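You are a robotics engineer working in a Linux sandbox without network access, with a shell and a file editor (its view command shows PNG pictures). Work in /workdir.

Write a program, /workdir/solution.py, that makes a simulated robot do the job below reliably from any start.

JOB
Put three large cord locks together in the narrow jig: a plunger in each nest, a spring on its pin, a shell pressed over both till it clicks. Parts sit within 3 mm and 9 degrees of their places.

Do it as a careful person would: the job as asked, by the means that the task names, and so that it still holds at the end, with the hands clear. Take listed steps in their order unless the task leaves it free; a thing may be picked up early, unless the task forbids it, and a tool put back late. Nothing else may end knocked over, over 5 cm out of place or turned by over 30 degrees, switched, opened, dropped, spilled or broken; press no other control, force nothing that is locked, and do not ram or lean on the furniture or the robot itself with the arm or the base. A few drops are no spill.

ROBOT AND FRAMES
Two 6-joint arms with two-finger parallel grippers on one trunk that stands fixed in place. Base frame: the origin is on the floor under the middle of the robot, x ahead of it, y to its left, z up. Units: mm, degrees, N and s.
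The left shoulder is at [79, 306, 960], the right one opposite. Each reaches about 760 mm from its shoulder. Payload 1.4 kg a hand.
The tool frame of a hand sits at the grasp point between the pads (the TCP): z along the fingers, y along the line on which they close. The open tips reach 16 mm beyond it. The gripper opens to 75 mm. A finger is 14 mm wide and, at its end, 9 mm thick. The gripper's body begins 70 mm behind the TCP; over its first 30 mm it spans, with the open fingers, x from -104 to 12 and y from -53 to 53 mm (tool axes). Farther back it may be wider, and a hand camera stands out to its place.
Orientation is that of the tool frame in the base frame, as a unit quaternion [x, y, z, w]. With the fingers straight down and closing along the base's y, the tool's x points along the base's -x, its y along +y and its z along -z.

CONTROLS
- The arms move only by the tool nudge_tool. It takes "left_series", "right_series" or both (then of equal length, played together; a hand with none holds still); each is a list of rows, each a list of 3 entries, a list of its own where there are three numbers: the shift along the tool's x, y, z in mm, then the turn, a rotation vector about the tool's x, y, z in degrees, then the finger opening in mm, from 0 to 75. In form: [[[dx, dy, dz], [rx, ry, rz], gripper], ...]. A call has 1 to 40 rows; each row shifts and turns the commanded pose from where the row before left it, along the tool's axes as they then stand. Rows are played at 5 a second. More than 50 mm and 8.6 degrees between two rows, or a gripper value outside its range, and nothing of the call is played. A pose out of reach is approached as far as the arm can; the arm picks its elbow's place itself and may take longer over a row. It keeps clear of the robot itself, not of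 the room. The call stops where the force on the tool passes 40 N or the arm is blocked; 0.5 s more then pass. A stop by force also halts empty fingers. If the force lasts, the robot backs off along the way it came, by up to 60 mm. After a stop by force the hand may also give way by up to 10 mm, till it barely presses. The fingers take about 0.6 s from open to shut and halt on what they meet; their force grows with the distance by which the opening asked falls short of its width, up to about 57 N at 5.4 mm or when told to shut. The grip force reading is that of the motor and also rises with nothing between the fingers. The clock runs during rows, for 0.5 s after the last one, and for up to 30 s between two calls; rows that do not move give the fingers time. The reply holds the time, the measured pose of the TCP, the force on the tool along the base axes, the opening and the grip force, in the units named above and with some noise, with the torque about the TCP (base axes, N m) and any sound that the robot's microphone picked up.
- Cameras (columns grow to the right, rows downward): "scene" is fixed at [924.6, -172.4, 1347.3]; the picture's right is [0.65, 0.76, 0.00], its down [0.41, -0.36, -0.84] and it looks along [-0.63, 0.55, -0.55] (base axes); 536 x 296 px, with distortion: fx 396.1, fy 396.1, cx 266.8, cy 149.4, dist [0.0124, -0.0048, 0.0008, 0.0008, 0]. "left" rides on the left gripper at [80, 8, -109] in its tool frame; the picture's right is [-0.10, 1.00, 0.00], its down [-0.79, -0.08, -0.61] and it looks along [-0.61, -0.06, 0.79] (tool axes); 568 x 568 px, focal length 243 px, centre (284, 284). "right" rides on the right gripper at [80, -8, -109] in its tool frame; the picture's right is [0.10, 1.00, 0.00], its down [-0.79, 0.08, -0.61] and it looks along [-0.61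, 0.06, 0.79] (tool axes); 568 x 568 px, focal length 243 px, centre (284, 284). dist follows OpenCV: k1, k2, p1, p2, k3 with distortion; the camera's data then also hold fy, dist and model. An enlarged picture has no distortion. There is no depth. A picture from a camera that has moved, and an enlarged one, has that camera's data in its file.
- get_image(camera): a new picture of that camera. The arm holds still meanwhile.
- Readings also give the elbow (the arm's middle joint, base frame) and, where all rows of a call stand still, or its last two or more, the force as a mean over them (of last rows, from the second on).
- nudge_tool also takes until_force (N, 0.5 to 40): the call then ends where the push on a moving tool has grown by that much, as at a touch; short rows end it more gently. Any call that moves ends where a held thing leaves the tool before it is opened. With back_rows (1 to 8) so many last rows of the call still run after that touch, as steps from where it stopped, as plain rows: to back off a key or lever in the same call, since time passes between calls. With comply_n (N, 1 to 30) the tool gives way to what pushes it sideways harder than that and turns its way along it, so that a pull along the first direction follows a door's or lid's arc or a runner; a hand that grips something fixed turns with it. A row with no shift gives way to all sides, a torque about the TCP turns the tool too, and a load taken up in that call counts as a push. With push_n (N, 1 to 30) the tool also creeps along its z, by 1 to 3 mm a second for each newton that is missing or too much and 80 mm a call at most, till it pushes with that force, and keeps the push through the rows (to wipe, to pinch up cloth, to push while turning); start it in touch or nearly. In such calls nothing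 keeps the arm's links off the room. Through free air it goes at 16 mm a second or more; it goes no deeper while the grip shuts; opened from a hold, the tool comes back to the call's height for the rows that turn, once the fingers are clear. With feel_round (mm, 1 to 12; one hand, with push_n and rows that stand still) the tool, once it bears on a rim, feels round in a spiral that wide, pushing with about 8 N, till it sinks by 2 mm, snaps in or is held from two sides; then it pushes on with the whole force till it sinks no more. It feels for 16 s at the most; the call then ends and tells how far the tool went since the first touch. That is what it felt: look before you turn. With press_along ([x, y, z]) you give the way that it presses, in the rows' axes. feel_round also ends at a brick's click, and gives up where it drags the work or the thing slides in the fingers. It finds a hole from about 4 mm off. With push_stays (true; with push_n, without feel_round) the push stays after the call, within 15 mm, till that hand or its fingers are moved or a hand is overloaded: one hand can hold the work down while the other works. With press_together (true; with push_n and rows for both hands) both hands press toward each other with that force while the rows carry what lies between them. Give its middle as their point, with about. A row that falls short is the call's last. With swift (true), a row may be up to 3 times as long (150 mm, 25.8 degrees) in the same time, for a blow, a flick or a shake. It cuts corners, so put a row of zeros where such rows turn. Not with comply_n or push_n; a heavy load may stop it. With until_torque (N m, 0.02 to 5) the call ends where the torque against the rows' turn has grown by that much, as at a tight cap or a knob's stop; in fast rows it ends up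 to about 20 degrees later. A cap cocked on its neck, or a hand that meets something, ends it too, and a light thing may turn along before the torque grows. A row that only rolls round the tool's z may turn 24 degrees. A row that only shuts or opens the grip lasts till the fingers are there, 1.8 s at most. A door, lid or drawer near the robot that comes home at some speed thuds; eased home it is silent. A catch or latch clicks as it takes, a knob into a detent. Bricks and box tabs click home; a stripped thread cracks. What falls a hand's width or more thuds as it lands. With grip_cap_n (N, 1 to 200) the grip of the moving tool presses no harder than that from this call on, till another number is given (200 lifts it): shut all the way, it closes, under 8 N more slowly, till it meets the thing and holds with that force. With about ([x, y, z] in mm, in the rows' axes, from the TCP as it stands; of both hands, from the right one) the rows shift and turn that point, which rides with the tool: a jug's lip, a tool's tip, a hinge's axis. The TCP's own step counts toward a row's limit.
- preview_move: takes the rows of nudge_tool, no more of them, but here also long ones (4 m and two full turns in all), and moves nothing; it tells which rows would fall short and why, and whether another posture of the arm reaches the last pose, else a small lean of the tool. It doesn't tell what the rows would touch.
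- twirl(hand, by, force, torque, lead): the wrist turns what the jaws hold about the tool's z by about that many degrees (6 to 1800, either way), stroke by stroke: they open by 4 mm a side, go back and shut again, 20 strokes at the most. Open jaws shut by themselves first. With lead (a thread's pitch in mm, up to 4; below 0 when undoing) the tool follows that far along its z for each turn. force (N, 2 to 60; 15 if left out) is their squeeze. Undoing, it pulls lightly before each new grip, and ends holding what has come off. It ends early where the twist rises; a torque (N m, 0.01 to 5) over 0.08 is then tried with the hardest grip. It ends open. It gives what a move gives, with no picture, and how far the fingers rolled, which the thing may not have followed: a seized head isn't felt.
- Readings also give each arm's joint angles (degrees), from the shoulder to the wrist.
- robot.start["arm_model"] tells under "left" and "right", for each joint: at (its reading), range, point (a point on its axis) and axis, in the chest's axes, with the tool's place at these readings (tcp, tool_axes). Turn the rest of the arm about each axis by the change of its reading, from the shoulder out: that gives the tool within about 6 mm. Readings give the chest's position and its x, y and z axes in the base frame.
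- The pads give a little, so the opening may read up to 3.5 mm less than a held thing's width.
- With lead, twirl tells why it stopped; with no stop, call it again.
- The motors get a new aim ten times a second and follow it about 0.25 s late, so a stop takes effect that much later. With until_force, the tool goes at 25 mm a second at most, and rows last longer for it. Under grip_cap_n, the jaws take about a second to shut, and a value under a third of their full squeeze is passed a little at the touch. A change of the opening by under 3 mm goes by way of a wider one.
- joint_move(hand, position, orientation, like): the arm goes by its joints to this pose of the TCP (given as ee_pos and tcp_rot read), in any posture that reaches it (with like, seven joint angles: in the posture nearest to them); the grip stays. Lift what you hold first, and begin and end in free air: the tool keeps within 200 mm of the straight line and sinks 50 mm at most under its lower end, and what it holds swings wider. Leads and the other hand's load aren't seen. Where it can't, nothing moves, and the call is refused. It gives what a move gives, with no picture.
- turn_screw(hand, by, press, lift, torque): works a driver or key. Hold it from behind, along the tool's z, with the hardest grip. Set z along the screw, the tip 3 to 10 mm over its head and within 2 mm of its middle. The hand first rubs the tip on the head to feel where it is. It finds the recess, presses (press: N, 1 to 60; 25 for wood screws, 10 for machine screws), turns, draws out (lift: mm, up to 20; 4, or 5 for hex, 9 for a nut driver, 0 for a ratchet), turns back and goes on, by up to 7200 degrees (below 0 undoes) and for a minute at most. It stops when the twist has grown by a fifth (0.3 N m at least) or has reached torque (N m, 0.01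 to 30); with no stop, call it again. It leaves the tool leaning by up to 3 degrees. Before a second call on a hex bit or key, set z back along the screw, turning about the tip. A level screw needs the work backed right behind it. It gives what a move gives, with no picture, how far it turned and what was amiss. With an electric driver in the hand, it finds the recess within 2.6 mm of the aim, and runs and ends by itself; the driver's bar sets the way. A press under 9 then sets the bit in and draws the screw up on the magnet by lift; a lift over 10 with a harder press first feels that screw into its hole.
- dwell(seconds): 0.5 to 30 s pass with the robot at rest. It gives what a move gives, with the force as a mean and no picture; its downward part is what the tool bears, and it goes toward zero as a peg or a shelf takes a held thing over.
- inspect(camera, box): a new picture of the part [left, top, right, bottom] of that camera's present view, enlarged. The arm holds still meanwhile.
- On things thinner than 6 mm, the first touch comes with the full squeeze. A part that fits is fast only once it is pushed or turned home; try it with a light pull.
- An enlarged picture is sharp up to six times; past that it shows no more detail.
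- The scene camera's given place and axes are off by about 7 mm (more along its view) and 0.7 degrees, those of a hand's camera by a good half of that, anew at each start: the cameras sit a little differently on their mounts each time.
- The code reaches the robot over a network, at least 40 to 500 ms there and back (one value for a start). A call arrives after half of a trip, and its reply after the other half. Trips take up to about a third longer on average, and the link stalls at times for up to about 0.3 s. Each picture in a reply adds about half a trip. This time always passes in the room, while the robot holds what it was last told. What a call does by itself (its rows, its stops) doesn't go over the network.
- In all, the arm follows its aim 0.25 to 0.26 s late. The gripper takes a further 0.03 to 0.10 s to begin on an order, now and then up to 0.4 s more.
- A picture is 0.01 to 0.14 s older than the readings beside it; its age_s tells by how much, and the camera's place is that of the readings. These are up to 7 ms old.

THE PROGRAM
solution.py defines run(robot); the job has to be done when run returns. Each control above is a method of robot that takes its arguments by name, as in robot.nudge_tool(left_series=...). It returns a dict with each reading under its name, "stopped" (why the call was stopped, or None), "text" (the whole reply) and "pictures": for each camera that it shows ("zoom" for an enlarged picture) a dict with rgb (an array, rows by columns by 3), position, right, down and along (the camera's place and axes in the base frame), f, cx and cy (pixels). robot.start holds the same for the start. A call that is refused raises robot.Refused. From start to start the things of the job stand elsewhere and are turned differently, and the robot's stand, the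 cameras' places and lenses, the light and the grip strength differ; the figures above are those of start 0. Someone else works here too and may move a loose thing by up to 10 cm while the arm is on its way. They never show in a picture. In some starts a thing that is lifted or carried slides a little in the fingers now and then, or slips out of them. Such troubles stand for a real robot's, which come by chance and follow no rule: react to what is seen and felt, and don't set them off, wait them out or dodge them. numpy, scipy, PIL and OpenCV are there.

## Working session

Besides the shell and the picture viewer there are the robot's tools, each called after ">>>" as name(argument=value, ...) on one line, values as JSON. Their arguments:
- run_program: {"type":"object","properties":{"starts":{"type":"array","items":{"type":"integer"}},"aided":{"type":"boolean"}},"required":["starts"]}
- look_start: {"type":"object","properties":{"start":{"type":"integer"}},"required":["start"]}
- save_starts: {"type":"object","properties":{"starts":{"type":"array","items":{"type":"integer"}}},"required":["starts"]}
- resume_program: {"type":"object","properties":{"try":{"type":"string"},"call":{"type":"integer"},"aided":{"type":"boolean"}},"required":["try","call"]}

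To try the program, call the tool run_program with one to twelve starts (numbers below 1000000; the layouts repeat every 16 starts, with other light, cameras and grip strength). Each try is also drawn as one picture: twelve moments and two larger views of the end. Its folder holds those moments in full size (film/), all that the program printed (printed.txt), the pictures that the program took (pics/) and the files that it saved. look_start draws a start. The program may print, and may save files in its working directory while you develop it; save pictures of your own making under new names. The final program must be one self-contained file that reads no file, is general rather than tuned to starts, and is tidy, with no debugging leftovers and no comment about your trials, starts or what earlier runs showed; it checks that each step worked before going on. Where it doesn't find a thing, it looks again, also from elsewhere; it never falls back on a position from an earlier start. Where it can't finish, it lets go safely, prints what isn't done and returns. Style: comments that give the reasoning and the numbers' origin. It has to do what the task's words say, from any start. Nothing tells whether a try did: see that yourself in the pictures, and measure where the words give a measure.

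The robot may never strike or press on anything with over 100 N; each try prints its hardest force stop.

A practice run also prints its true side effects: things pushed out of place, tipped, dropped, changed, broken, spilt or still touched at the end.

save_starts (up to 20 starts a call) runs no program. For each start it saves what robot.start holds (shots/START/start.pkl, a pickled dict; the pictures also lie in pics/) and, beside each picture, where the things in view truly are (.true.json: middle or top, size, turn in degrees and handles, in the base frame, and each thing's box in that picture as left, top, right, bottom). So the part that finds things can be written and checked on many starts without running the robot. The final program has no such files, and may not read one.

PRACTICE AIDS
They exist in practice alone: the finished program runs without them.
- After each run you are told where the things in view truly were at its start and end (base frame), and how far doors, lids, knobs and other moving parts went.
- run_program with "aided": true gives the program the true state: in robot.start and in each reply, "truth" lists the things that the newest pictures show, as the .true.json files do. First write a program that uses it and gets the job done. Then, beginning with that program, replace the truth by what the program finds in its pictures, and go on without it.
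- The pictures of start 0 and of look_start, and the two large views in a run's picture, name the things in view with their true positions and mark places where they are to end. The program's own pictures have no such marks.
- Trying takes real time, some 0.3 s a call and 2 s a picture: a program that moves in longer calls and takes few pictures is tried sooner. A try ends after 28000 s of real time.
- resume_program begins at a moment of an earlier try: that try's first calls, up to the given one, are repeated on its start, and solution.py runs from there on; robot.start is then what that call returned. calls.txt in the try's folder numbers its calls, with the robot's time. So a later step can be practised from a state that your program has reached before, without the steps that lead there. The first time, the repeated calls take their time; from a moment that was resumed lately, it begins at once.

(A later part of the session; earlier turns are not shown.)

```bash
cd /workdir/dev; cat p6_*.py p7_*.py
```

```text
# ----------------------------------------------------------------------------
# Cameras and arms.
# ----------------------------------------------------------------------------
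class Mishap(Exception):
    """A step has not worked: look again and try anew."""


# Half of each joint's backlash, which the readings do not show, and how far its motor lags behind
# its aim through friction. Both are from small moves to and fro in front of the jig.
BACKLASH = np.array([0.145, 0.07, 0.01, 0.02, 0.065, 0.04]) * DEG
FRICTION = np.array([0.06, 0.33, 0.12, 0.55, 0.35, 0.45]) * DEG
# The base and the last two joints move the tool out of the arm's plane.
SIDEWAYS = np.array([True, False, False, False, True, True])
# The base joint comes slowly to its angle from so far, so that its backlash ends up on a known side.
RUN_UP = np.array([0.5, 0, 0, 0, 0, 0]) * DEG
# A hand that pitches by so much for each mm that it comes down keeps shoulder, elbow and wrist all
# turning one way. Otherwise one of them sticks, and the tool strays by up to 3 mm.
RAKE = 0.2 * DEG
# N mm per radian that a joint's motor gives for lagging behind its aim, from presses on the jig.
STIFFNESS = np.array([250, 420, 280, 22, 20, 20]) * 1e3
# A load of so many N is a touch: the force reading's noise is under 1 N.
TOUCH = 3.5
LINK_BALL = np.r_[box(28, 28, 28), 48 * np.eye(3), -48 * np.eye(3)]


class Camera:
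    def __init__(self, robot, name, node):
        self.robot, self.name, self.node = robot, name, node
        self.whole = View(robot.start['pictures'][name], node)
        self.blockers = []

    def look(self, point=None, radius=0.0):
        """A new picture, enlarged till it just holds a ball round the point."""
        size = self.whole.size
        zoom = 0 if point is None else min(size.min() / (2 * radius * self.whole.scale(point)), 6)
        if zoom < 1.15:
            return View(self.robot.get_image(camera=self.name)['pictures'][self.name], self.node, self.blockers)
        half = size / zoom / 2
        middle = np.clip(self.whole.project(point), half, size - half)
        return View(self.enlarged(np.r_[middle - half, middle + half].round()), self.node, self.blockers)

    def enlarged(self, frame):
        return self.robot.inspect(camera=self.name, box=[int(v) for v in frame])['pictures']['zoom']

    def scan(self, points, fineness):
        """Enlarged pictures, joined into one, that show these points at up to so many pixels per mm."""
        size, uv = self.whole.size, self.whole.project(points)
        tile = np.round(size / np.clip(fineness / self.whole.scale(points.mean(0)), 1.5, 6))
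        # Neighbours overlap by two pixels, as the whole picture is slightly distorted.
        cells = np.unique((uv - uv.min(0)) // (tile - 2), axis=0)
        corners = np.unique(np.clip(np.floor(uv.min(0)) + cells * (tile - 2), 0, size - tile), axis=0)
        pictures = [self.enlarged(np.r_[corner, corner + tile]) for corner in corners]
        first = pictures[0]
        places = np.round([[first['cx'] - p['cx'], first['cy'] - p['cy']] for p in pictures]).astype(int)
        places -= places.min(0)
        height, width = first['rgb'].shape[:2]
        rgb = np.empty((*(places.max(0)[::-1] + (height, width)), 3), np.uint8)
        rgb[:] = np.median(np.concatenate([p['rgb'][::8, ::8] for p in pictures]), (0, 1))
        done = np.zeros(rgb.shape[:2], bool)
        for (u, v), p in zip(places, pictures):
            # Each picture has its own exposure: match it to the earlier ones where they overlap.
            window = np.s_[v:v + height, u:u + width]
            shared = done[window]
            gain = (rgb[window][shared].sum(0) + 1e3) / (p['rgb'][shared].sum(0) + 1e3)
            rgb[window], done[window] = np.minimum(p['rgb'] * gain, 255), True
        return View(dict(first, rgb=rgb, cx=first['cx'] + places[0, 0], cy=first['cy'] + places[0, 1]),
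                    self.node, self.blockers)


class ReadingError:
    """Learns how the tool's true pose differs from its reading: a Gaussian process.

    The sizes come from comparing readings with pictures of the jig: most of the error is a
    constant offset of each joint, a little changes with posture, and half a millimetre
    holds only till the arm has moved on by a few centimetres.
    """

    def __init__(self, chain):
        self.chain, self.places, self.infos, self.pulls = chain, [], [], []
        self.solver = None

    def place(self, q, travel):
        T, J = self.chain.forward(q), self.chain.jacobian(q)
        turn_only, frame, tool = J.copy(), np.eye(6), np.kron(np.eye(2), T[:3, :3])
        turn_only[:3], frame[:3, 3:] = 0, -skew(T[:3, 3] - [500, 0, TABLE])
        steady = np.c_[J * 1.6 * DEG, turn_only * 0.5 * DEG, frame @ spread(10, 0.7) ** 0.5,
                       tool @ spread(1.5, 0.15) ** 0.5]
        return q, travel, steady, np.c_[J * 0.045 * DEG, spread(0.33, 0.02) ** 0.5]

    @staticmethod
    def kernel(a, b):
        (qa, sa, fa, ga), (qb, sb, fb, gb) = ([np.array(v) for v in zip(*p)] for p in (a, b))
        alike = np.exp(-0.5 * ((qa[:, None] - qb[None]) ** 2).sum(2) / (32 * DEG) ** 2)
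        recent = np.exp(-np.abs(sa[:, None] - sb[None]) / 25)
        return (np.vstack(fa) @ np.vstack(fb).T + np.kron(alike, spread(0.9, 0.28))
                + np.kron(recent, np.ones((6, 6))) * (np.vstack(ga) @ np.vstack(gb).T))

    def add(self, q, travel, info, pull):
        if self.places and travel - self.places[-1][1] < 0.5:
            self.infos[-1], self.pulls[-1] = self.infos[-1] + info, self.pulls[-1] + pull
        else:
            # The first fixes are wide pictures of the jig and stay; of the rest the oldest go.
            for series, item in ((self.places, self.place(q, travel)), (self.infos, info), (self.pulls, pull)):
                series[:] = series[:8] + series[8:][-50:] + [item]
        self.solver = None

    def predict(self, q, travel):
        here = [self.place(q, travel)]
        prior = self.kernel(here, here)
        if not self.places:
            return np.zeros(6), prior
        if self.solver is None:
            info = block_diag(*self.infos)
            self.solver = np.linalg.solve(np.eye(len(info)) + info @ self.kernel(self.places, self.places),
                                          np.c_[np.concatenate(self.pulls), info])
        k = self.kernel(here, self.places)
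        cov = prior - k @ self.solver[:, 1:] @ k.T
        return k @ self.solver[:, 0], (cov + cov.T) / 2 + spread(0.1, 0.02)


class Arm:
    """One arm. `tool` is the node of its true pose; the camera and the fingers hang on it."""

    def __init__(self, robot, hand):
        self.robot, self.hand, self.chain = robot, hand, Chain(robot.start, hand)
        self.error = ReadingError(self.chain)
        self.read = read_pose(robot.start, hand)
        self.travel, self.way = 0.0, np.ones(6)          # each joint's last sense of turning
        self.idle = np.zeros(6, bool)                    # joints whose aims rest amid their slack
        self.width = self.opening = min(robot.start[hand + '_width'], 75)
        self.given_mount = inv(self.read) @ View(robot.start['pictures'][hand]).read
        self.tool = Node(self.read)
        self.body = Node(np.eye(4), hand_shape(self.width), parent=self.tool)
        self.mount = Node(self.given_mount, parent=self.tool)
        self.camera = Camera(robot, hand, Node(np.eye(4), parent=self.mount))
        self.cross_checked = False                       # the last fit had the fingers from both cameras
        self.limbs = Node(np.eye(4))
        # The upward force read after a descent in free air, and what the hand now bears beyond it.
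        self.friction, self.load, self.bent = 2.5, 0.0, False
        self.sounds, self.lookouts = [], []
        self.sync(self.read)
        # The joint angles round which the present command holds the arm, and their variance (mm2).
        self.rest, self.doubt, self.lead = self.q, 9.0, 0

    def sync(self, reading=None):
        """Learn from any fit of the tool since the last reading, and take a new one."""
        tool, read = self.tool, self.read
        if reading is not None:
            motors = self.chain.inverse(reading)[0]
            q = motors - self.way * BACKLASH
            if self.idle[0]:
                q[0] = np.clip(self.q[0], motors[0] - BACKLASH[0], motors[0] + BACKLASH[0])
            read = self.chain.forward(q)
        if tool.cov is not tool.prior_cov and not self.bent:
            after, before = np.linalg.inv(tool.cov), np.linalg.inv(tool.prior_cov)
            self.error.add(self.q, self.travel, after - before,
                           after @ gap(tool.local, self.read) - before @ gap(tool.prior, self.read))
        mount, lens = self.mount, self.camera.node
        mount.reset(*((mount.local, mount.cov + lens.prior_cov * 0.02) if self.cross_checked
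                      else (mount.prior, mount.prior_cov)))
        lens.reset(lens.prior, lens.prior_cov)
        self.cross_checked = False
        moved = gap(read, self.read)
        self.travel += max(norm(moved[:3]) + 60 * norm(moved[3:]) - 0.4, 0)
        self.read, self.q = read, self.chain.inverse(read)[0]
        self.offset, cov = self.error.predict(self.q, self.travel)
        # Under a load the arm bends unread, by about 2 mm for 15 N. Nothing is learned from that.
        self.bent = self.load > TOUCH
        tool.reset(nudged(read, self.offset), cov + self.bent * spread(0.13 * self.load, 0.03 * self.load))
        self.limbs.shape = Shape()
        bones = self.chain.skeleton(self.q)
        for a, b in zip(bones, bones[1:]):
            self.limbs.shape.solid(np.r_[a + LINK_BALL, b + LINK_BALL], edges=False)

    def calibrate(self):
        """Find the camera's true place on the hand from how it sees the fingers, open and nearly shut."""
        camera = Node(self.given_mount, cov=spread(4, 0.5))
        wide = View(self.robot.start['pictures'][self.hand], camera), Node(np.eye(4), finger_shape(75))
        fit([wide], blurs=(6, 4, 2, 1), step=3, seek=10)
        self.mount.reset(camera.T, None)
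        self.grip(14)
        view = self.look(self.tool.T[:3, 3], 36)
        view.cam, view.blockers = camera, []
        fit([wide, (view, Node(np.eye(4), finger_shape(self.width)))], blurs=(4, 2, 1, 1), step=3, seek=3)
        # That leaves the camera's distance from the fingers open by 2 mm, till the scene camera has helped.
        # On top of it, each picture of the jig is off by about 0.6 mm that way.
        sight = np.r_[unit(FINGER_TIP * Z - camera.T[:3, 3]), 0, 0, 0]
        ahead = np.kron(np.eye(2), camera.T[:3, :3].T) @ sight
        self.mount.reset(camera.T, spread(0.01, 0.001) + np.outer(sight, sight) * 2 ** 2)
        self.camera.node.reset(np.eye(4), spread(0.01, 0.001) + np.outer(ahead, ahead) * 0.6 ** 2)

    def look(self, point=None, radius=0.0):
        view = self.camera.look(point, radius)
        self.sync(view.read @ inv(self.given_mount))
        return view

    def joints(self, goal):
        """The joint readings at which the tool truly has this pose."""
        q = self.chain.inverse(nudged(goal, -self.offset))[0]
        far = norm(gap(goal, self.tool.T)[:3])
        return self.chain.inverse(nudged(goal, -self.error.predict(q, self.travel + far)[0]))[0]

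    def follow(self, path, touch=False, push=None):
        """Go through joint angles, one a row. With `touch` the hand may come to bear on something.

        A joint that turns back has its friction and backlash taken up at once, so that all start together.
        A sideways joint that is not needed is aimed at the middle of them, where the aim's jitter
        does not move it. With `push`, one number a row, the aims lead further by what makes the tool
        push straight down so hard.
        """
        def aim():
            return self.chain.forward(self.rest + self.way * ~self.idle * (FRICTION + BACKLASH) + self.lead)

        last, rows, first, farthest = aim(), [], self.rest, self.rest
        self.idle = SIDEWAYS & (np.abs(np.array(path) - first).max(0) < 0.02 * DEG)
        for k, q in enumerate(path):
            self.way = np.where((farthest - q) * self.way > 0.03 * DEG, -self.way, self.way)
            farthest = np.where((q - farthest) * self.way > 0, q, farthest)
            self.rest = q
            self.lead = 0 if push is None else -push[k] * self.chain.jacobian(q)[2] / STIFFNESS
            step = gap(aim(), last)
            pieces = int(max(norm(step[:3]) / 48, norm(step[3:]) / (8.4 * DEG))) + 1
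            for _ in range(pieces):
                new = nudged(last, step / pieces)
                row, last = inv(last) @ new, new
                rows.append([row[:3, 3].tolist(), (rotvec(row[:3, :3]) / DEG).tolist(), self.opening])
        rows.append([[0, 0, 0], [0, 0, 0], self.opening])
        for k in range(0, len(rows), 40):
            reply = self.robot.nudge_tool(**{self.hand + '_series': rows[k:k + 40]})
            self.sounds.append(str(reply.get('heard')))
            self.width, self.force = reply[self.hand + '_width'], np.array(reply[self.hand + '_ft_force'])
            self.load = max(self.force[2] - self.friction, 0) * touch
            self.body.shape = hand_shape(self.width)
            self.sync(read_pose(reply, self.hand))
            if reply['stopped']:
                # After a stop the command is the reading.
                self.rest, self.lead, self.doubt = self.q - self.way * ~self.idle * FRICTION, 0, 9.0
                raise Mishap(f"the {self.hand} arm was stopped: {reply['stopped']}")
        far = norm(self.chain.jacobian(self.q)[:3] @ (self.rest - first))
        if far > 0.01 and push is None and not self.bent:
            # The arm stops at random within 0.5 mm of where the command holds it: average that out.
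            self.doubt += 0.2 ** 2 + (0.03 * far) ** 2
            gain = self.doubt / (self.doubt + 0.5 ** 2)
            self.rest = self.rest + (self.q - self.rest) * [gain * (not self.idle[0]), gain, gain, gain, 1, 1]
            self.doubt *= 1 - gain

    def line(self, start, end, pace):
        """Joint angles that take the tool straight from one set to another, `pace` mm a row."""
        a, b = self.chain.forward(start), self.chain.forward(end)
        step = gap(b, a)
        count = int(max(norm(step[:3]) / pace, norm(step[3:]) / (6 * DEG))) + 1
        return list(self.chain.inverse(np.array([nudged(a, step * (k + 1) / count) for k in range(count)]))[0])

    def raked(self, tool, point, height):
        """The pose from which the hand comes down by a height to `tool`. `point`, in the tool's frame, goes straight."""
        axis = self.chain.jacobian(self.chain.inverse(tool)[0])[3:, 1]
        return shift(0, 0, height) @ screw(axis, apply(tool, point), -RAKE * height) @ tool

    def spare(self, q, point, kept):
        """Joint angles that put a point of the hand where q does, as far as they can without the joints `kept`."""
        target, q = apply(self.chain.forward(q), point), np.where(kept, self.rest, q)
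        ways = np.array([[1, 0, 0, 0, 0, 0], [0, 1, 0, -1, 0, 0], [0, 0, 1, -1, 0, 0]]).T[:, int(kept[0]):]
        for _ in range(2):
            T, J = self.chain.forward(q), self.chain.jacobian(q)
            moves = (J[:3] - skew(T[:3, :3] @ point) @ J[3:]) @ ways
            q = q + ways @ np.linalg.lstsq(moves, target - apply(T, point), rcond=None)[0]
        return q

    def aside(self, goal, point):
        """How far a point of the hand is from its goal across the arm's plane, which a descent does not mend."""
        return (apply(self.tool.T, point) - apply(goal, point)) @ self.chain.jacobian(self.q)[3:, 1]

    def land(self, goal, point, leeway):
        """Come down on a pose in free air, always in the same way, till the readings are within a leeway."""
        for attempt in range(8):
            q = self.joints(goal)
            # The last two joints are too sticky for small turns.
            q = self.spare(q, point, (np.arange(6) > 3) & (np.abs(q - self.rest) < 0.9 * DEG))
            tool = self.chain.forward(q)
            path = self.chain.inverse(np.array([self.raked(tool, point, h) for h in (8, 8, 8, 5.4, 2.7, 0)]))[0]
            path -= np.outer([1, 1, 0.5, 0, 0, 0], RUN_UP)
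            self.follow([*self.line(self.rest, path[0], 8), *path[1:]])
            self.friction += 0.5 * (self.force[2] - self.friction)
            if (abs(self.aside(goal, point)) < leeway * (1 + 0.1 * attempt)
                    and norm(apply(self.tool.T, point) - apply(goal, point)) < 1 + leeway):
                return

    def descend(self, goal, point):
        """Go on down to a pose, in the arm's plane. What is amiss in that plane is mended in the first row."""
        q = self.spare(self.joints(goal(0)), point, SIDEWAYS)
        height = (apply(self.chain.forward(self.rest), point) - apply(self.chain.forward(q), point))[2]
        heights = np.linspace(height, 0, int(abs(height) / 2.5) + 2)[1:]
        self.follow([self.spare(self.joints(goal(h)), point, SIDEWAYS) for h in heights], True)

    def rise(self, height):
        """Straight up, as far as the arm reaches."""
        steps = np.linspace(0, height, int(height / 4) + 2)[1:]
        path, room = self.chain.inverse(np.array([shift(0, 0, s) @ self.chain.forward(self.rest) for s in steps]))
        self.follow(path[:int(np.cumprod(room > 0).sum())])

    def slide(self, way, pace=2.0):
        """Move straight and slowly by a shift, maybe against something."""
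        end = self.chain.inverse(shift(way) @ self.chain.forward(self.rest))[0]
        self.follow(self.line(self.rest, end, pace), True)

    def bear_down(self, start, end):
        """Change the downward push from one force to another, by up to 3 N a row, and hold it briefly."""
        push = np.r_[np.linspace(start, end, int(abs(end - start) / 3) + 2)[1:], end]
        self.follow([self.rest] * len(push), True, push)

    @property
    def empty(self):
        """Fingers that hold something stay at least 2 mm wider than they are asked to."""
        return self.width < self.opening + 0.8

    def grip(self, opening):
        self.opening = float(np.clip(opening, 0, 75))
        self.follow([self.rest] * 3, True)


# ----------------------------------------------------------------------------
# Keeping clear of things.
# ----------------------------------------------------------------------------
def prism(T, x, y, z, pad=0.0):
    """The planes of a box that is carried down to the floor: what clears it may rise straight up."""
    planes = [[1, 0, 0, -x[1]], [-1, 0, 0, x[0]], [0, 1, 0, -y[1]], [0, -1, 0, y[0]], [0, 0, 1, -z[1]]]
    return (np.array(planes) - [0, 0, 0, pad]) @ inv(T)


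def prism_round(node, pad=0.0):
    """The upright prism that holds a node's shape, turned like its flattest axis."""
    axes = node.T[:3, :3].T
    frame = pose(rot(Z * heading(axes[np.abs(axes[:, 2]).argmin()])), node.T[:3, 3])
    corners = apply(inv(frame) @ node.T, node.shape.corners)
    return prism(frame, *np.c_[corners.min(0), corners.max(0)], pad)


def outside(planes, points):
    return (np.asarray(points) @ planes[:, :3].T + planes[:, 3]).max(-1)


def leaflet_prism(T, pad):
    planes = [[1, 0, 0, -210], [-1, 0, 0, -210], [0, -0.867, 0.498, -83.7], [0, 0.988, 0.155, -95.3], [0, 0, 1, -265]]
    return (np.array(planes) - [0, 0, 0, pad]) @ inv(T)


def cluster(points, radii):
    """Balls, with the middle and the radius of one that holds them all."""
    points = np.asarray(points, float)
    middle = (points.min(0) + points.max(0)) / 2
    return points, np.broadcast_to(radii, len(points)), middle, (np.linalg.norm(points - middle, axis=1) + radii).max()


# What a finger touches is stouter than it looks: 14 mm wide and 9 thick at its end, which is rounded.
# Rows: the tool's z, then the finger's least and greatest x and its outer face's distance from the pad.
FINGER_BULK = np.array([(-50, -64, 7.5, 23.5), (-12.8, -30.5, 7, 13), (14, -7, 7, 9.5), (17.4, -4.2, 4.2, 9)])


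@functools.cache
def hand_balls(width, play=0.0):
    """The hand as clusters of balls, fingertips first, as each finger opens by `play` from a width.

    The eyes guide only the fingertips, so farther back the radii grow by what 1.5 degrees would make.
    """
    groups = []
    for stations in ((17.4, 14, 11.5, 9, 6, 3), (0, -4, -8, -12.8, -18), (-24, -31, -38, -44, -50)):
        points = []
        for z in stations:
            back, front, outer = (np.interp(z, FINGER_BULK[:, 0], column) for column in FINGER_BULK.T[1:])
            sides = width / 2 + np.linspace(0, outer + play, 4)
            points.append(grid(np.linspace(back, front, 3 if z > 5 else 5), np.r_[sides, -sides], [z]))
        groups.append(np.concatenate(points))
    for x in ((-104, -90, -75), (-60, -46, -32), (-17, -3, 12)):
        groups.append(np.r_[grid(x, np.linspace(-53, 53, 9), [-70]), grid(x[::2], [-53, 0, 53], [-100])])
    return [cluster(p, 0.026 * np.maximum(np.hypot(p[:, 0], p[:, 2] - FINGER_TIP) - 8, 0)) for p in groups] + [
        cluster([[80, 8, -109], [80, -8, -109], [55, 0, -112], [30, 0, -115]], [21, 21, 17, 17]),
        cluster([[-44, 0, z] for z in (-120, -150, -180)], 46)]


class Space:
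    """The room's obstacles as convex prisms. Floors are those that fingertips may come close to."""

    def __init__(self, floors, others):
        self.floors, self.planes = len(floors), np.array([*floors, *others])

    def gaps(self, points):
        """(..., 3) -> (..., obstacle): distance from each, a little low near its edges."""
        return functools.reduce(np.maximum, (points @ p[:, :3].T + p[:, 3] for p in self.planes.transpose(1, 0, 2)))

    def hand(self, tools, clusters, enough=8.0):
        """For tool poses (n, 4, 4): how far the fingertips stay off the floors, and all else off all.

        Distances beyond `enough` are given as that.
        """
        least = np.full((2, len(tools)), float(enough))
        for k, (points, radii, middle, reach) in enumerate(clusters):
            i, j = np.nonzero(self.gaps(tools[:, :3, :3] @ middle + tools[:, :3, 3]) < reach + enough)
            planes = self.planes[j] @ tools[i]
            gaps = functools.reduce(np.maximum, (p[:, :3] @ points.T + p[:, 3:] for p in planes.transpose(1, 0, 2)))
            np.minimum.at(least, (((j >= self.floors) | (k > 0)).astype(int), i), (gaps - radii).min(1))
        return least

    def links(self, chain, q):
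        """How far the forearm and the wrist stay off all, for joint angles (n, 6)."""
        _, elbow, fore, wrist = np.moveaxis(chain.skeleton(q), 1, 0)
        return self.gaps(np.array([elbow, (elbow + fore) / 2, (elbow + 3 * fore) / 4, fore, wrist])).min((0, 2)) - 55


# Out of the way of the other arm and of the scene camera: drawn in, raised and turned outward.
PARKED = {'left': np.array([-50, -10, 95, 78, 90, 0]) * DEG, 'right': np.array([-50, -10, 95, 78, 90, 0]) * DEG}


def joint_line(chain, a, b, pace):
    """Joint angles evenly from a to b, so that the tool goes about `pace` mm a row."""
    far = norm(chain.forward(a)[:3, 3] - chain.forward(b)[:3, 3])
    count = int(max(far / pace, np.abs(b - a).max() / (0.2 * pace * DEG))) + 1
    return a + (b - a) * np.linspace(0, 1, count + 1)[1:, None]


def route(arm, goal, space, load=None, pace=30.0):
    """Joint readings that take the arm to the readings `goal`: up, across and down, as low as is safe."""
    chain = arm.chain
    balls = hand_balls(round(max(arm.width, arm.opening)))
    if load is not None:
        balls = balls + [cluster(apply(load.local, box(*load.kind.half)), 1.0)]

    def raised(q, z):
        T = chain.forward(q)
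        rise = max(z - T[2, 3], 0)
        steps = np.linspace(0, rise, int(rise / (0.6 * pace)) + 2)
        path, room = chain.inverse(np.array([shift(0, 0, s) @ T for s in steps]))
        return path[:max(int(np.cumprod(room > 2 * DEG).sum()), 1)]

    def clearance(path):
        tools = np.array([nudged(chain.forward(q), arm.offset) for q in path])
        return min(space.hand(tools, balls, 15).min(), space.links(chain, path).min())

    best = None
    for z in TABLE + np.array([45, 60, 80, 105, 140, 190, 250]):
        up, down = raised(arm.q, z), raised(goal, z)[::-1]
        drawn_in = [np.r_[q[0], PARKED[arm.hand][1:]] for q in (up[-1], down[0])]
        for stops in [[]] + ([drawn_in[:1], drawn_in[1:], drawn_in] if z > TABLE + 100 else []):
            corners = [up[-1], *stops, down[0]]
            room = min(clearance(np.r_[[a], joint_line(chain, a, b, 10)]) for a, b in zip(corners, corners[1:]))
            # Corners are cut by a few mm on the move, so the arm rests for a row at each.
            across = [q for a, b in zip(corners, corners[1:]) for q in (a, *joint_line(chain, a, b, pace))]
            path = [*up[1:], *across, *down]
            if room >= 12:
                return path
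            if best is None or room > best[0]:
                best = room, path
    return best[1] if best[0] > 3 else None
```

```bash
cd /workdir/dev; cat p8_*.py p90_*.py
```

```text
# ----------------------------------------------------------------------------
# Finding the board and the jig.
# ----------------------------------------------------------------------------
def slab_guesses(view, inner, outer, z, half, count):
    """Poses on the table of a rectangle, z high, that has the colour `inner` with `outer` round it."""
    cell, reach = 5.0, 130
    steps = np.arange(-reach, reach + 1) * cell
    guesses, scores = [], []
    size = (2 * np.round(np.array(half) / cell) + 1).astype(int)
    for yaw in np.arange(0, 180, 4) * DEG:
        # Squares round the middle of the arms' common reach, along the rectangle's own axes.
        points = apply(pose(rot(Z * yaw), [450, 0, z]), grid(steps, steps, [0.0])).reshape(len(steps), -1, 3)
        uv = view.project(points)
        a, b = (view.sample(m, uv) * view.inside(uv) for m in (inner, outer))
        within, around = ([cv2.boxFilter(m, -1, tuple(int(n) for n in s[::-1]), normalize=False) for m in (a, b)]
                          for s in (size, size + 6))
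        rim = np.prod(size + 6) - np.prod(size)
        score = within[0] / np.prod(size) + (0.5 * (around[1] - within[1]) - (around[0] - within[0])) / rim
        for i, j in zip(*np.nonzero((score == cv2.dilate(score, np.ones((9, 9)))) & (score > 0.3))):
            guesses.append([*points[i, j, :2], yaw / DEG * 2])
            scores.append(score[i, j])
    if not guesses:
        return []
    guesses = np.array(guesses)
    return [pose(rot(Z * guesses[k, 2] / 2 * DEG), [*guesses[k, :2], 0])
            for k in peaks(guesses, np.array(scores), 30, count)]


def slide_fit(view, body, span, span_deg, others=()):
    """Search round a body's pose on its level with the camera held still, then fit it. Returns its support."""
    view, start, cov = view.frozen(), body.T, spread([20, 20, 0.01], [0.01, 0.01, 10])
    # Over more than about 35 mm the body's looks change too much for one search.
    count, results = int(span / 36) + 1, [(0.0, start)]
    for x, y in grid(*[(2 * np.arange(count) + 1 - count) * span / count] * 2):
        body.reset(shift(x, y, 0) @ start, cov)
        probe, first, reach = Probe(view, body, others, 2, 3.0), body.T, 1.15 * span / count
        if probe.n < max(0.25 * probe.whole, 20):
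            continue
        centre = first[:3, 3]
        step = max(1.5 / view.scale(centre), reach / 12)
        moves = grid(*[np.arange(-reach, reach + 0.1, step)] * 2, np.linspace(-span_deg, span_deg, 13) * DEG)
        R = Rotation.from_rotvec(moves[:, 2:] * Z).as_matrix().transpose(0, 2, 1)
        pick = np.linspace(0, probe.n - 1, 120).astype(int)
        scores = view.match((probe.points[pick] - centre) @ R + centre + (moves * [1, 1, 0])[:, None],
                            probe.directions[pick] @ R, max(1, round(0.7 * step * view.scale(centre))))
        for k in peaks(moves * [1, 1, 100], scores, 2.5 * step, 3):
            body.reset(nudged(first, np.r_[moves[k, :2], 0, 0, 0, moves[k, 2]]), cov)
            results.append((mean_support(fit([(view, body)], others, (2.5, 1.5, 1), 4.0)), body.T))
    support, T = max(results, key=lambda r: r[0])
    body.reset(T, cov)
    return support


# ----------------------------------------------------------------------------
# Finding the parts.
# ----------------------------------------------------------------------------
class Part(Node):
    def __init__(self, kind, T, cov, parent=None):
        super().__init__(T, kind.shape, cov, parent)
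        self.kind = kind
        self.nest = None                      # its number, once the part is in one
        self.home = False                     # it sits there as it should
        self.clicked = False
        self.doubt = 0.0                      # a cost that lets other parts go first


def lying_spread(kind, R, mm, deg):
    """How a resting part may differ from a guess: only an upright shell can rock, in its own plane."""
    cov = spread([mm, mm, 0.3], [0.5, 0.5, 0.01 if kind is SPRING and abs(R[2, 2]) > 0.5 else deg])
    if kind is SHELL and abs(R[2, 1]) < 0.5:
        cov[3:, 3:] += np.outer(R[:, 1], R[:, 1]) * (6 * DEG) ** 2
    return cov


def coverage(view, part, mask, others):
    """The mean of a mask over the part's visible bulk, and in a band round its outline."""
    points = apply(part.T, part.shape.corners[:, None] * np.array([0.45, 0.8])[:, None]).reshape(-1, 3)
    points = points[view.inside(view.project(points)) & ~view.blocked(points, others, part)]
    if len(points) < 12:
        return 0.0, 0.0
    hull = cv2.convexHull(view.project(apply(part.T, part.shape.corners)).astype(np.float32))[:, 0]
    band = hull + unit(hull - hull.mean(0)) * 3 * view.scale(part.T[:3, 3])
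    return tuple(float(view.sample(mask, p[None]).mean()) for p in (view.project(points), band))


def judge(view, part, others):
    """How well a view bears a part out: as a share, and as mm of edge seen beyond what chance gives.

    The share is None if the view shows too little of the part.
    """
    probe = part.shape.probe(view, part, others, 4, 3.0)
    if probe.n < max(0.3 * probe.whole, 10) or not view.inside(view.project(apply(part.T, part.shape.corners))).all():
        return None, 0.0
    scale = view.scale(part.T[:3, 3])
    if part.kind is SPRING:
        inside, around = coverage(view, part, probe.view.tone[..., 0] / 100, others)
        share = probe.support() * np.clip((inside - around) / 0.45, 0, 1)
    else:
        share = probe.support(max(1.0, 0.17 * scale)) * min(coverage(view, part, view.white, others)[0] / 0.2, 1)
    return share, (share - 0.55) * probe.n * max(3.0 / scale, 0.25)


def guess_poses(view, spot, kind):
    """Slide a kind's outline round a spot in all its resting poses: the best (score, turn, pixel)."""
    eye, pixel = view.cam.T[:3, 3], view.project(spot)
    reach = max(0.8 * kind.half.max(), 9) * view.scale(spot)
    step = max(reach / 13, 1.5)
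    shifts, guesses = grid(*[np.arange(-reach, reach, step)] * 2), []
    for rest, span in kind.rests:
        yaws, scores, middles = np.arange(0, span, 12 * DEG), [], []
        for yaw in yaws:
            T = pose(rot(Z * yaw) @ rest, spot)
            points, directions, _ = kind.shape.samples(apply(inv(T), eye), kind.half.max() / 6)
            points = apply(T, points)
            uv = view.project(points)
            across = unit(view.project(points + directions @ T[:3, :3].T) - uv)[:, ::-1] * [1, -1]
            seen = view.wires(T) if kind is SPRING else view
            score = seen.agreement(uv + shifts[:, None], across, max(round(0.7 * step), 1))
            scores.append(score.max())
            middles.append(pixel + shifts[score.argmax()])
        guesses += [(scores[k], rot(Z * yaws[k]) @ rest, middles[k])
                    for k in peaks(yaws[:, None], np.array(scores), 30 * DEG, 4 if span > 4 else 2)]
    return [g for g in guesses if g[0] > 0.65 * max(g[0] for g in guesses)]


def identify(views, spot, kinds, levels, others):
    """The part of these kinds that best explains the views round a spot, or None. The first view leads.

    levels(point, margin, lying) gives the heights of the surfaces that a part may rest on near a point.
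    """
    view, best, most = views[0], None, -5.0
    blurs = np.array([1.2, 0.7, 0.4]) * np.clip(view.scale(spot), 2.5, 4)
    guesses = [(kind, *guess) for kind in kinds for guess in guess_poses(view, spot, kind)]
    for kind, score, R, middle in guesses:
        for level in levels(spot, 18) if score > 0.5 * max(g[1] for g in guesses) else ():
            T = pose(R, view.on_level(middle, level + kind.height(R)))
            if level not in levels(T[:3, 3], 3, R[2, 2] < 0.5):
                continue
            part = Part(kind, T, lying_spread(kind, R, 3, 10))
            pairs = [(v, part) for v in views]
            restore = remember(n for n in free_nodes(pairs) if n is not part)
            fit(pairs, others, blurs, 3.0)
            shares, lengths = zip(*(judge(v, part, others) for v in views))
            restore()
            # Most parts stand upright: it takes 6 mm more of edge to believe otherwise.
            evidence = sum(lengths) - 6 * (R[2, 2] < 0.5)
            if (shares[0] or 0) > 0.66 and evidence > most:
                best, most, part.doubt = part, evidence, 12 * max(0.9 - shares[0], 0)
    return best


def borrows(part, other, view):
    """Whether a part overlaps another or is mostly behind it: then it may only have borrowed that one's edges."""
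    bulk = apply(part.T, np.concatenate([part.shape.corners * share for share in (0.1, 0.4, 0.7)]))
    return outside(prism_round(other), bulk).min() < 0 or hidden(
        apply(part.T, part.shape.corners), view.cam.T[:3, 3], [other], 1.0).mean() > 0.5


def find_parts(view, allowed, levels, known, furniture):
    """The parts in a view beside the known ones. allowed(points) tells where on the table they may be."""
    view, found = view.frozen(), []
    scale = view.scale(view.on_level(view.size / 2, TABLE))
    white = cv2.morphologyEx(view.white, cv2.MORPH_OPEN, round_kernel(2 * scale))
    wiry = view.ripple(round_kernel(0.9 * scale)) * (1 - cv2.dilate(white, round_kernel(1.5 * scale)))
    for mask, size, kinds in ((white, 4, (PLUNGER, SHELL)), (wiry, 2, (SPRING,))):
        mask = cv2.GaussianBlur(mask, (0, 0), size * scale)
        pixels = np.argwhere(mask[::3, ::3] > 0.3)[:, ::-1] * 3
        spots = view.on_level(pixels, TABLE + 1)
        keep = allowed(spots)
        keep[keep] = ~view.blocked(spots[keep])
        pixels = pixels[keep]

        def unexplained(part):
            hull = cv2.convexHull(view.project(apply(part.T, part.shape.corners)).astype(np.float32))
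            return np.array([cv2.pointPolygonTest(hull, p, True) < -2.5 * scale for p in pixels.tolist()], bool)

        for part in (*known, *found):
            pixels = pixels[unexplained(part)]
        for _ in range(30):
            if not len(pixels):
                break
            pixel = pixels[mask[pixels[:, 1], pixels[:, 0]].argmax()]
            spot = view.on_level(pixel, TABLE + 12)
            part = identify([view.crop(spot, 38)], spot, kinds, levels, [*furniture, *known, *found])
            pixels = pixels[np.linalg.norm(pixels - pixel, axis=1) > 3.5 * size * scale]
            if part and allowed(part.T[None, :3, 3])[0] and not any(borrows(part, p, view) for p in (*known, *found)):
                found.append(part)
                pixels = pixels[unexplained(part)]
    return found


def seek_in_plane(views, kind, T, frame, span, span_deg, others):
    """Find a part that may have slid and turned from T in the x-z plane of a frame, as between the pads.

    Returns the share of it that the views bear out, and its pose.
    """
    views, axes = [v.frozen() for v in views], np.kron(np.eye(2), frame[:3, :3])
    cov = axes @ spread([2, 0.5, 2], [2, 6, 2]) @ axes.T
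    steps = np.linspace(-span, span, 2 * int(span) + 1)
    moves, turns = grid(steps, [0.0], steps) @ frame[:3, :3].T, np.arange(-span_deg, span_deg + 1, 6.0)
    scores = np.zeros((len(turns), len(moves)))
    for row, turn in zip(scores, turns):
        trial = Part(kind, screw(frame[:3, 1], T[:3, 3], turn * DEG) @ T, cov)
        for probe in (kind.shape.probe(v, trial, others, 2, 6.0) for v in views):
            if probe.n >= 10:
                row += probe.view.match(probe.points + moves[:, None], probe.directions,
                                        max(round(0.5 * probe.view.scale(T[:3, 3])), 1))
    guesses = np.c_[np.repeat(turns, len(moves)), np.tile(moves, (len(turns), 1))]
    best, most = (0.0, T), -np.inf
    for turn, *move in guesses[peaks(guesses, scores.ravel(), np.array([10, 2.5, 2.5, 2.5]), 5)]:
        trial = Part(kind, shift(move) @ screw(frame[:3, 1], T[:3, 3], turn * DEG) @ T, cov)
        fit([(v, trial) for v in views], others, (4, 2, 1), 4.0)
        shares, lengths = zip(*(judge(v, trial, others) for v in views))
        if sum(lengths) > most:
            best, most = (next((s for s in shares if s is not None), 0.0), trial.T), sum(lengths)
    return best


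def spring_shows(view, plunger, others):
    """Whether a spring stands on a plunger's pin; None if the view cannot tell.

    An empty notch looks much like wires, so only the spring's top counts. That stands clear of
    the notch in a view from 38 degrees off the plumb line or more.
    """
    side = np.cross(plunger.T[:3, 2], unit(plunger.T[:3, 3] - view.cam.T[:3, 3]))
    axis = apply(plunger.T, np.linspace(PIN_TIP + 2.5, NOTCH_FLOOR + 2 * SPRING_HALF[2] - 0.5, 9)[:, None] * Z)
    if view.blocked(axis, others).mean() > 0.3 or norm(side) < np.sin(38 * DEG):
        return None
    points = axis + np.array([-1.5, 0, 1.5, -7, -6, 6, 7])[:, None, None] * unit(side)
    wires = view.sample(view.wires(plunger.T).tone[..., 0], view.project(points)).mean(1) / 100
    return bool(wires[:3].mean() - wires[3:].mean() > 0.3)

# ----------------------------------------------------------------------------
# Choosing grasps.
# ----------------------------------------------------------------------------
PLAY = 3.0                                    # between each open finger and the part, as a rule
REGRASP = 4.0                                 # the cost of setting a part down on the way
DRAG = 28.0                                   # the soft arm lags by up to 8 mm of this
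BARE_HAND = hand_shape(10)


@functools.cache
def grasps(kind):
    """All the clean ways to hold a kind: the tool's poses in the part's frame, the widths, and costs."""
    found, thin = [], X if kind is SPRING else Y
    for axis, aim, cost in kind.grips:
        for turn in np.arange(0, 360, 3) * DEG:
            along = rot(axis * turn) @ (X if axis[2] else Z)
            R = np.c_[np.cross(axis, along), axis, along]
            width = 2 * kind.half @ np.abs(axis)
            found.append((pose(R, aim - along * (FINGER_TIP - kind.bite)), width, cost))
            # A part that lies flat is taken with a corner of the pads, which just touches the table.
            down = thin * np.sign(along @ thin)
            if along @ down > 0.5 and abs(axis @ thin) < 0.5:
                corner = np.array([np.clip(40 * R[:, 0] @ down, -5.5, 5.5), 0, FINGER_TIP])
                lowest = max(down @ R @ [x, 0, z] for z, *sides, _ in FINGER_BULK[-2:] for x in sides)
                depth = min(kind.half @ np.abs(thin) - 0.1, 5.0)
                origin = aim - R @ (corner * [0.5, 0, 1] - 0.8 * depth * Z)
                found.append((pose(R, origin + down * (depth - lowest - origin @ down)), width, cost + 0.6))
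    return tuple(np.array(column) for column in zip(*found))


def ramp(value, free, worst, cost, give=0.0):
    """No cost at `free`, growing to `cost` at `worst`, and not allowed beyond, but for a share `give`."""
    share = np.maximum((value - free) / (worst - free), 0)
    return np.where(share > 1 + give, np.inf, cost * share ** 2)


def tool_costs(arm, tools, widths, space, eye, give=0.0, play=PLAY):
    """What it costs an arm to work with its tool at each of these poses, which lie close together."""
    costs = ramp(np.abs(tools[:, 2, 1]), 0.12, 0.6, 20) + ramp(tools[:, 2, 2], -0.75, -0.3, 3.5, give)
    point = (tools @ [0, 0, FINGER_TIP, 1]).mean(0)[:3]
    # A typical posture tells how the readings will be off there.
    out = unit((point - arm.chain.points[0]) * [1, 1, 0])
    typical = arm.chain.inverse(pose(np.c_[-out, np.cross(Z, out), -Z] @ rot(-0.4 * Y), point))[0]
    offset = arm.error.predict(typical, arm.travel + 100)[0]
    live = np.nonzero(costs < np.inf)[0]
    for rise in (40, 0):
        read = tools[live]
        read[:, :3, :3] = rot(-offset[3:]) @ read[:, :3, :3]
        read[:, :3, 3] += rise * Z - offset[:3]
        q, room = arm.chain.inverse(read)
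        # With the elbow bent by less than 30 degrees the force reading runs wild.
        costs[live] += ramp(room / DEG, 15, 3, 1.5, give) + ramp(q[:, 2] / DEG, 50, 30, 1.5, give)
        keep = costs[live] < np.inf
        live, q = live[keep], q[keep]
    if len(live):
        tools, widths = tools[live], np.broadcast_to(widths, len(costs))[live]
        extra = ramp(space.links(arm.chain, q), 30, 5, 3, give)
        for width in np.unique(widths):
            floor, rest = space.hand(tools[widths == width], hand_balls(width, play))
            extra[widths == width] += ramp(floor, 1.5, -0.4, 0.7, 4 * give) + ramp(rest, 7, 0.5, 4, give)
        # The hand's camera sees best from 55 degrees off the plumb line. The scene camera should
        # see the fingertips too, and from another side.
        sight = tools[:, :3, :3] @ unit([80, 0, -125])
        toward = unit(eye - point)
        extra += ((np.arccos(sight[:, 2]) / DEG - 52) / 35) ** 2 + 6 * np.maximum(sight @ toward - 0.75, 0)
        eyes = ((eye - tools[:, :3, 3])[:, None] @ tools[:, :3, :3])[:, 0]
        bones = arm.chain.skeleton(q)[:, 1:] - point
        bones = np.concatenate([bones, (bones[:, 1:] + bones[:, :-1]) / 2], 1)
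        extra += 2.0 * (BARE_HAND.hides(eyes, np.array([0, 0, FINGER_TIP + 4]), 1.0)
                        | (np.linalg.norm(np.cross(bones, toward), axis=2).min(1) < 60))
        costs[live] += extra
    return costs


def grasp_costs(arm, kind, T, space, eye, give=0.0):
    """For each clean grasp of a part at T: what it costs this arm, and the best tool pose for it."""
    keys, widths, plain = grasps(kind)
    twins = T @ kind.twins
    if kind is SPRING:
        # It is never held by its lower end.
        twins = twins[twins[:, 2, 2] > -0.5]
    tools = twins[:, None] @ keys
    costs = tool_costs(arm, tools.reshape(-1, 4, 4), np.tile(widths, len(twins)), space, eye, give)
    costs = costs.reshape(len(twins), -1) + plain
    return costs.min(0), tools[costs.argmin(0), np.arange(len(keys))]


def pinches(part, random, count=4000):
    """Rough ways to take a part that lies too awkwardly for a clean one: clean grasps, askew at random.

    The closing pads square the part up, or at least hold it well enough to bring it into the open.
    Returns the tool's poses, the widths to clear, the clean grasps' poses and numbers, and costs.
    """
    kind = part.kind
    keys, widths, plain = grasps(kind)
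    clean = (part.T @ kind.twins)[:, None] @ keys
    twin, key = np.nonzero((np.abs(clean[..., 2, 1]) < 0.15) & (clean[..., 2, 2] < -0.3))
    chosen = random.integers(len(key), size=count)
    clean, key, reach = clean[twin, key][chosen], key[chosen], max(0.5 * kind.half[0], 4.5)
    lean, yaw, slide, lift = random.uniform(-1, 1, (4, count)) * [[0.55], [0.8], [reach], [3]]
    lean *= random.random(count) < 0.6
    level = unit(np.cross(clean[:, :3, 1], Z))
    R = (Rotation.from_rotvec(yaw[:, None] * Z) * Rotation.from_rotvec(lean[:, None] * level)).as_matrix()
    tools = clean.copy()
    tools[:, :3, :3] = R @ clean[:, :3, :3]
    tools[:, :3, 3] += ((clean - tools)[:, :3, 2] * (FINGER_TIP - 3) + slide[:, None] * level
                        + np.maximum(lift, 0)[:, None] * Z)
    # Centre the fingers on the part, and see how much of it comes between the pads.
    corners = part.shape.corners
    bulk = np.concatenate([corners * [a, 1, b] if kind is not SPRING else corners * [1, 1, a * (2 * b - 1)]
                           for a in (0.2, 0.5, 0.75, 1) for b in (0.2, 0.6, 1)])
    bulk = apply(part.T, bulk[random.choice(len(bulk), 300)])
    local = (bulk - tools[:, None, :3, 3]) @ tools[:, :3, :3]
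    low, high = local[..., 1].min(1), local[..., 1].max(1)
    tools[:, :3, 3] += tools[:, :3, 1] * ((low + high) / 2)[:, None]
    between = (np.abs(local[..., 0]) < 5) & (local[..., 2] < FINGER_TIP - 1)
    caught = np.where(between, local[..., 1], -99).max(1) - np.where(between, local[..., 1], 99).min(1)
    good = (caught > 0.9 * widths[key]) & (between.mean(1) > 0.04)
    # Pads that meet a broad side askew may not square it up. A standing spring is round.
    askew = lean ** 2 + yaw ** 2 * (kind is not SPRING or abs(part.T[2, 2]) < 0.5)
    costs = plain[key] + askew * (6 + widths[key] / 2) + 0.4 * np.maximum(lift, 0) + (slide / reach) ** 2
    return tools[good], np.ceil(high - low)[good], clean[good], key[good], costs[good]


class Grasp:
    """How an arm is to take a part. `grip` is the tool's pose in the part's frame.

    The fingers must clear `span` by `play`. Shut, they stand `width` apart along `axis` of the part.
    """

    def __init__(self, cost, arm, part, tool, width, span=None, clean=None, play=PLAY):
        self.cost, self.arm, self.part, self.width, self.play = cost, arm, part, width, play
        self.grip, self.span = inv(part.T) @ tool, span or width
        self.axis = part.T[:3, :3].T @ (tool if clean is None else clean)[:3, 1]
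        self.rough = clean is not None
        self.stroke = None                    # if set, the shut fingers only drag the part so far


class Planner:
    """Plans how to bring a part of a kind to a nest, if need be by way of free spots on the mat."""

    def __init__(self, bench, kind, nest, without=()):
        self.bench, self.kind, self.nest, self.eye = bench, kind, nest, bench.scene.node.T[:3, 3]
        self.last = self.costs(self.seat(), bench.space(without, nest))
        if self.last.min() == np.inf:
            self.last = self.costs(self.seat(), bench.space(without, nest), 0.15)

    def blocker(self):
        """The loose part that stands in the hand's way to the nest, if there is one."""
        loose = [p for p in self.bench.parts if p.nest is None]

        def cost(kept):
            return Planner(self.bench, self.kind, self.nest, [p for p in loose if p is not kept]).last.min()

        return max(loose, key=cost) if self.last.min() > cost(None) + 3 * REGRASP else None

    def seat(self):
        return shift(0, 0, self.kind.drop) @ self.bench.seat(self.kind, self.nest)

    def costs(self, T, space, give=0.0):
        return np.concatenate([grasp_costs(arm, self.kind, T, space, self.eye, give)[0] for arm in self.bench.arms])

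    def detours(self):
        """The stops, what is left to do from each, and what is left to do once the part is held by each grasp."""
        space, stops, table = self.bench.space(), [], []
        for spot in self.bench.free_spots():
            for rest, span in self.kind.rests:
                for yaw in np.arange(0, span * (rest[2, 2] > -0.5), 22.5 * DEG):
                    stops.append(pose(rot(Z * yaw) @ rest, spot + Z * self.kind.height(rest)))
                    table.append(self.costs(stops[-1], space) + (rest[2, 2] < 0.5))
        table, onward = np.array(table).reshape(-1, len(self.last)), self.last
        for _ in range(4):
            left = (table + onward).min(1) + REGRASP
            onward = np.minimum(self.last, (table + left[:, None]).min(0, initial=np.inf))
        return stops, left, onward

    def grasp(self, parts, grudge):
        """The best way to take one of the parts, or None. grudge(arm, part, tools) gives further costs."""
        firsts = []
        for part in parts:
            space = self.bench.space(without=[part], nest=part.nest)
            for k, arm in enumerate(self.bench.arms):
                costs, tools = grasp_costs(arm, self.kind, part.T, space, self.eye)
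                firsts.append((k, part, costs + part.doubt + grudge(arm, part, tools), tools))

        def best(onward):
            totals = np.array([costs + onward.reshape(2, -1)[k] for k, _, costs, _ in firsts])
            row, key = np.unravel_index(totals.argmin(), totals.shape)
            k, part, _, tools = firsts[row]
            return Grasp(totals[row, key], self.bench.arms[k], part, tools[key], grasps(self.kind)[1][key])

        found = best(self.last)
        if found.cost >= 2 * REGRASP + self.last.min():
            found = best(self.detours[2])
        if found.cost > 7 * REGRASP + self.last.min():
            found = min([found, *(g for part in parts for g in self.pinch(part, grudge))], key=lambda g: g.cost)
        if found.cost > 15 * REGRASP + self.last.min():
            found = min([found, *(g for part in parts for g in self.drag(part, grudge))], key=lambda g: g.cost)
        return found if found.cost < np.inf else None

    def pinch(self, part, grudge):
        """Yields the best rough ways to take a part, out of some batches."""
        space, random = self.bench.space(without=[part]), np.random.default_rng(0)
        for _ in range(8):
            tools, spans, clean, keys, plain = pinches(part, random)
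            for arm, onward in zip(self.bench.arms, self.detours[2].reshape(2, -1)):
                for play, cost in ((PLAY, 3 * REGRASP), (1.5, 4 * REGRASP)):
                    costs = (plain + cost + part.doubt + grudge(arm, part, tools) + onward[keys]
                             + tool_costs(arm, tools, spans, space, self.eye, 0.1, play))
                    k = costs.argmin()
                    yield Grasp(costs[k], arm, part, tools[k], grasps(part.kind)[1][keys[k]], spans[k], clean[k], play)

    def drag(self, part, grudge, count=4000):
        """Yields for each arm the best of some random ways to draw a part into the open, with shut fingertips on it."""
        bench, random, tips = self.bench, np.random.default_rng(0), hand_balls(0)[0][0]
        space, top = bench.space(without=[part]), part.T[:3, 3] + Z * part.kind.height(part.T[:3, :3])
        for arm in bench.arms:
            yaw, tilt, aside, way = random.uniform([-1, 0, -6, 0], [1, 1, 6, 2 * np.pi], (count, 4)).T
            tools = np.tile(np.eye(4), (count, 1, 1))
            R = tools[:, :3, :3] = Rotation.from_euler(
                'ZY', np.c_[heading(top - arm.chain.points[0]) + yaw, np.pi - tilt]).as_matrix()
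            contact = tips[(R[:, 2] @ tips.T).argmin(1)] * [1, 0, 1] + aside[:, None] * Y
            tools[:, :3, 3] = top - (R @ contact[..., None])[..., 0]
            strokes = DRAG * np.c_[np.cos(way), np.sin(way), 0 * way]
            costs = 12 * REGRASP + self.last.min() + part.doubt + grudge(arm, part, tools) + (aside / 4) ** 2
            for share in (0, 0.5, 1):
                moved = tools.copy()
                moved[:, :3, 3] += share * strokes
                costs += tool_costs(arm, moved, 0, space, self.eye, 0.1, 0.5)
            # It should end clear of all, and nearer to the arm.
            ends = part.T[:3, 3] + strokes
            costs += (ramp(space.gaps(ends)[:, 1:].min(1), 35, 8, 12) + np.where(bench.allowed(ends), 0, np.inf)
                      + ramp(np.linalg.norm((ends - arm.chain.points[0])[:, :2], axis=1), 500, 700, 8))
            k = costs.argmin()
            grasp = Grasp(costs[k], arm, part, tools[k], 0, play=0.5)
            grasp.stroke = strokes[k]
            yield grasp

    def target(self, arm, part, seat_cost):
        """Where to put a part as it is now held: its pose there, and whether that is its place in the nest."""
        def best(T, space):
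            twins = T @ part.kind.twins
            if part.kind is SPRING:
                # Its own ends are alike, but the fingers must be at the upper one.
                twins = twins[twins[:, 2, 2] * (inv(part.local) @ [0, 0, FINGER_TIP - 3, 1])[2] > -0.5]
            costs = tool_costs(arm, twins @ inv(part.local), round(arm.width + 1), space, self.eye, 0.2)
            return costs.min(), twins[costs.argmin()]

        cost, T = best(self.seat(), self.bench.space(nest=self.nest))
        found = cost + seat_cost, shift(0, 0, -self.kind.drop) @ T, True
        if found[0] >= 2 * REGRASP + self.last.min():
            space, (stops, left, _) = self.bench.space(), self.detours
            for stop, onward in zip(stops, np.minimum(left, 60)):
                if onward < found[0] and space.gaps(stop[:3, 3])[1:].min() > 25:
                    cost, T = best(stop, space)
                    found = min(found, (cost + onward + (abs(T[2, 2]) < 0.5), T, False), key=lambda f: f[0])
        if found[0] == np.inf:
            raise Mishap(f'no place was found to put the {part.kind.name}')
        return found[1:]


def best_order(bench):
    """The leaflet's order, unless a finished lock would then stand in the hand's way."""
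    eye = bench.scene.node.T[:3, 3]

    @functools.cache
    def cost(kind, nest, done):
        placed = [Part(k, bench.seat(k, n), None) for k, n in done]
        for part, (_, n) in zip(placed, done):
            part.nest = n
        space = bench.space(without=bench.parts, nest=nest, extra=placed)
        T = shift(0, 0, kind.drop) @ bench.seat(kind, nest)
        return min(40, *(grasp_costs(arm, kind, T, space, eye)[0].min() for arm in bench.arms))

    def total(order):
        return sum(cost(kind, nest, frozenset(order[:k])) for k, (kind, nest) in enumerate(order))

    leaflet = [(kind, 0) for kind in KINDS] + [(kind, nest) for kind in KINDS for nest in (1, 2)]
    other = min(([(kind, nest) for nest in nests for kind in KINDS] for nests in ((0, 1, 2), (2, 1, 0))), key=total)
    return other if total(other) < total(leaflet) - 2 else leaflet
```

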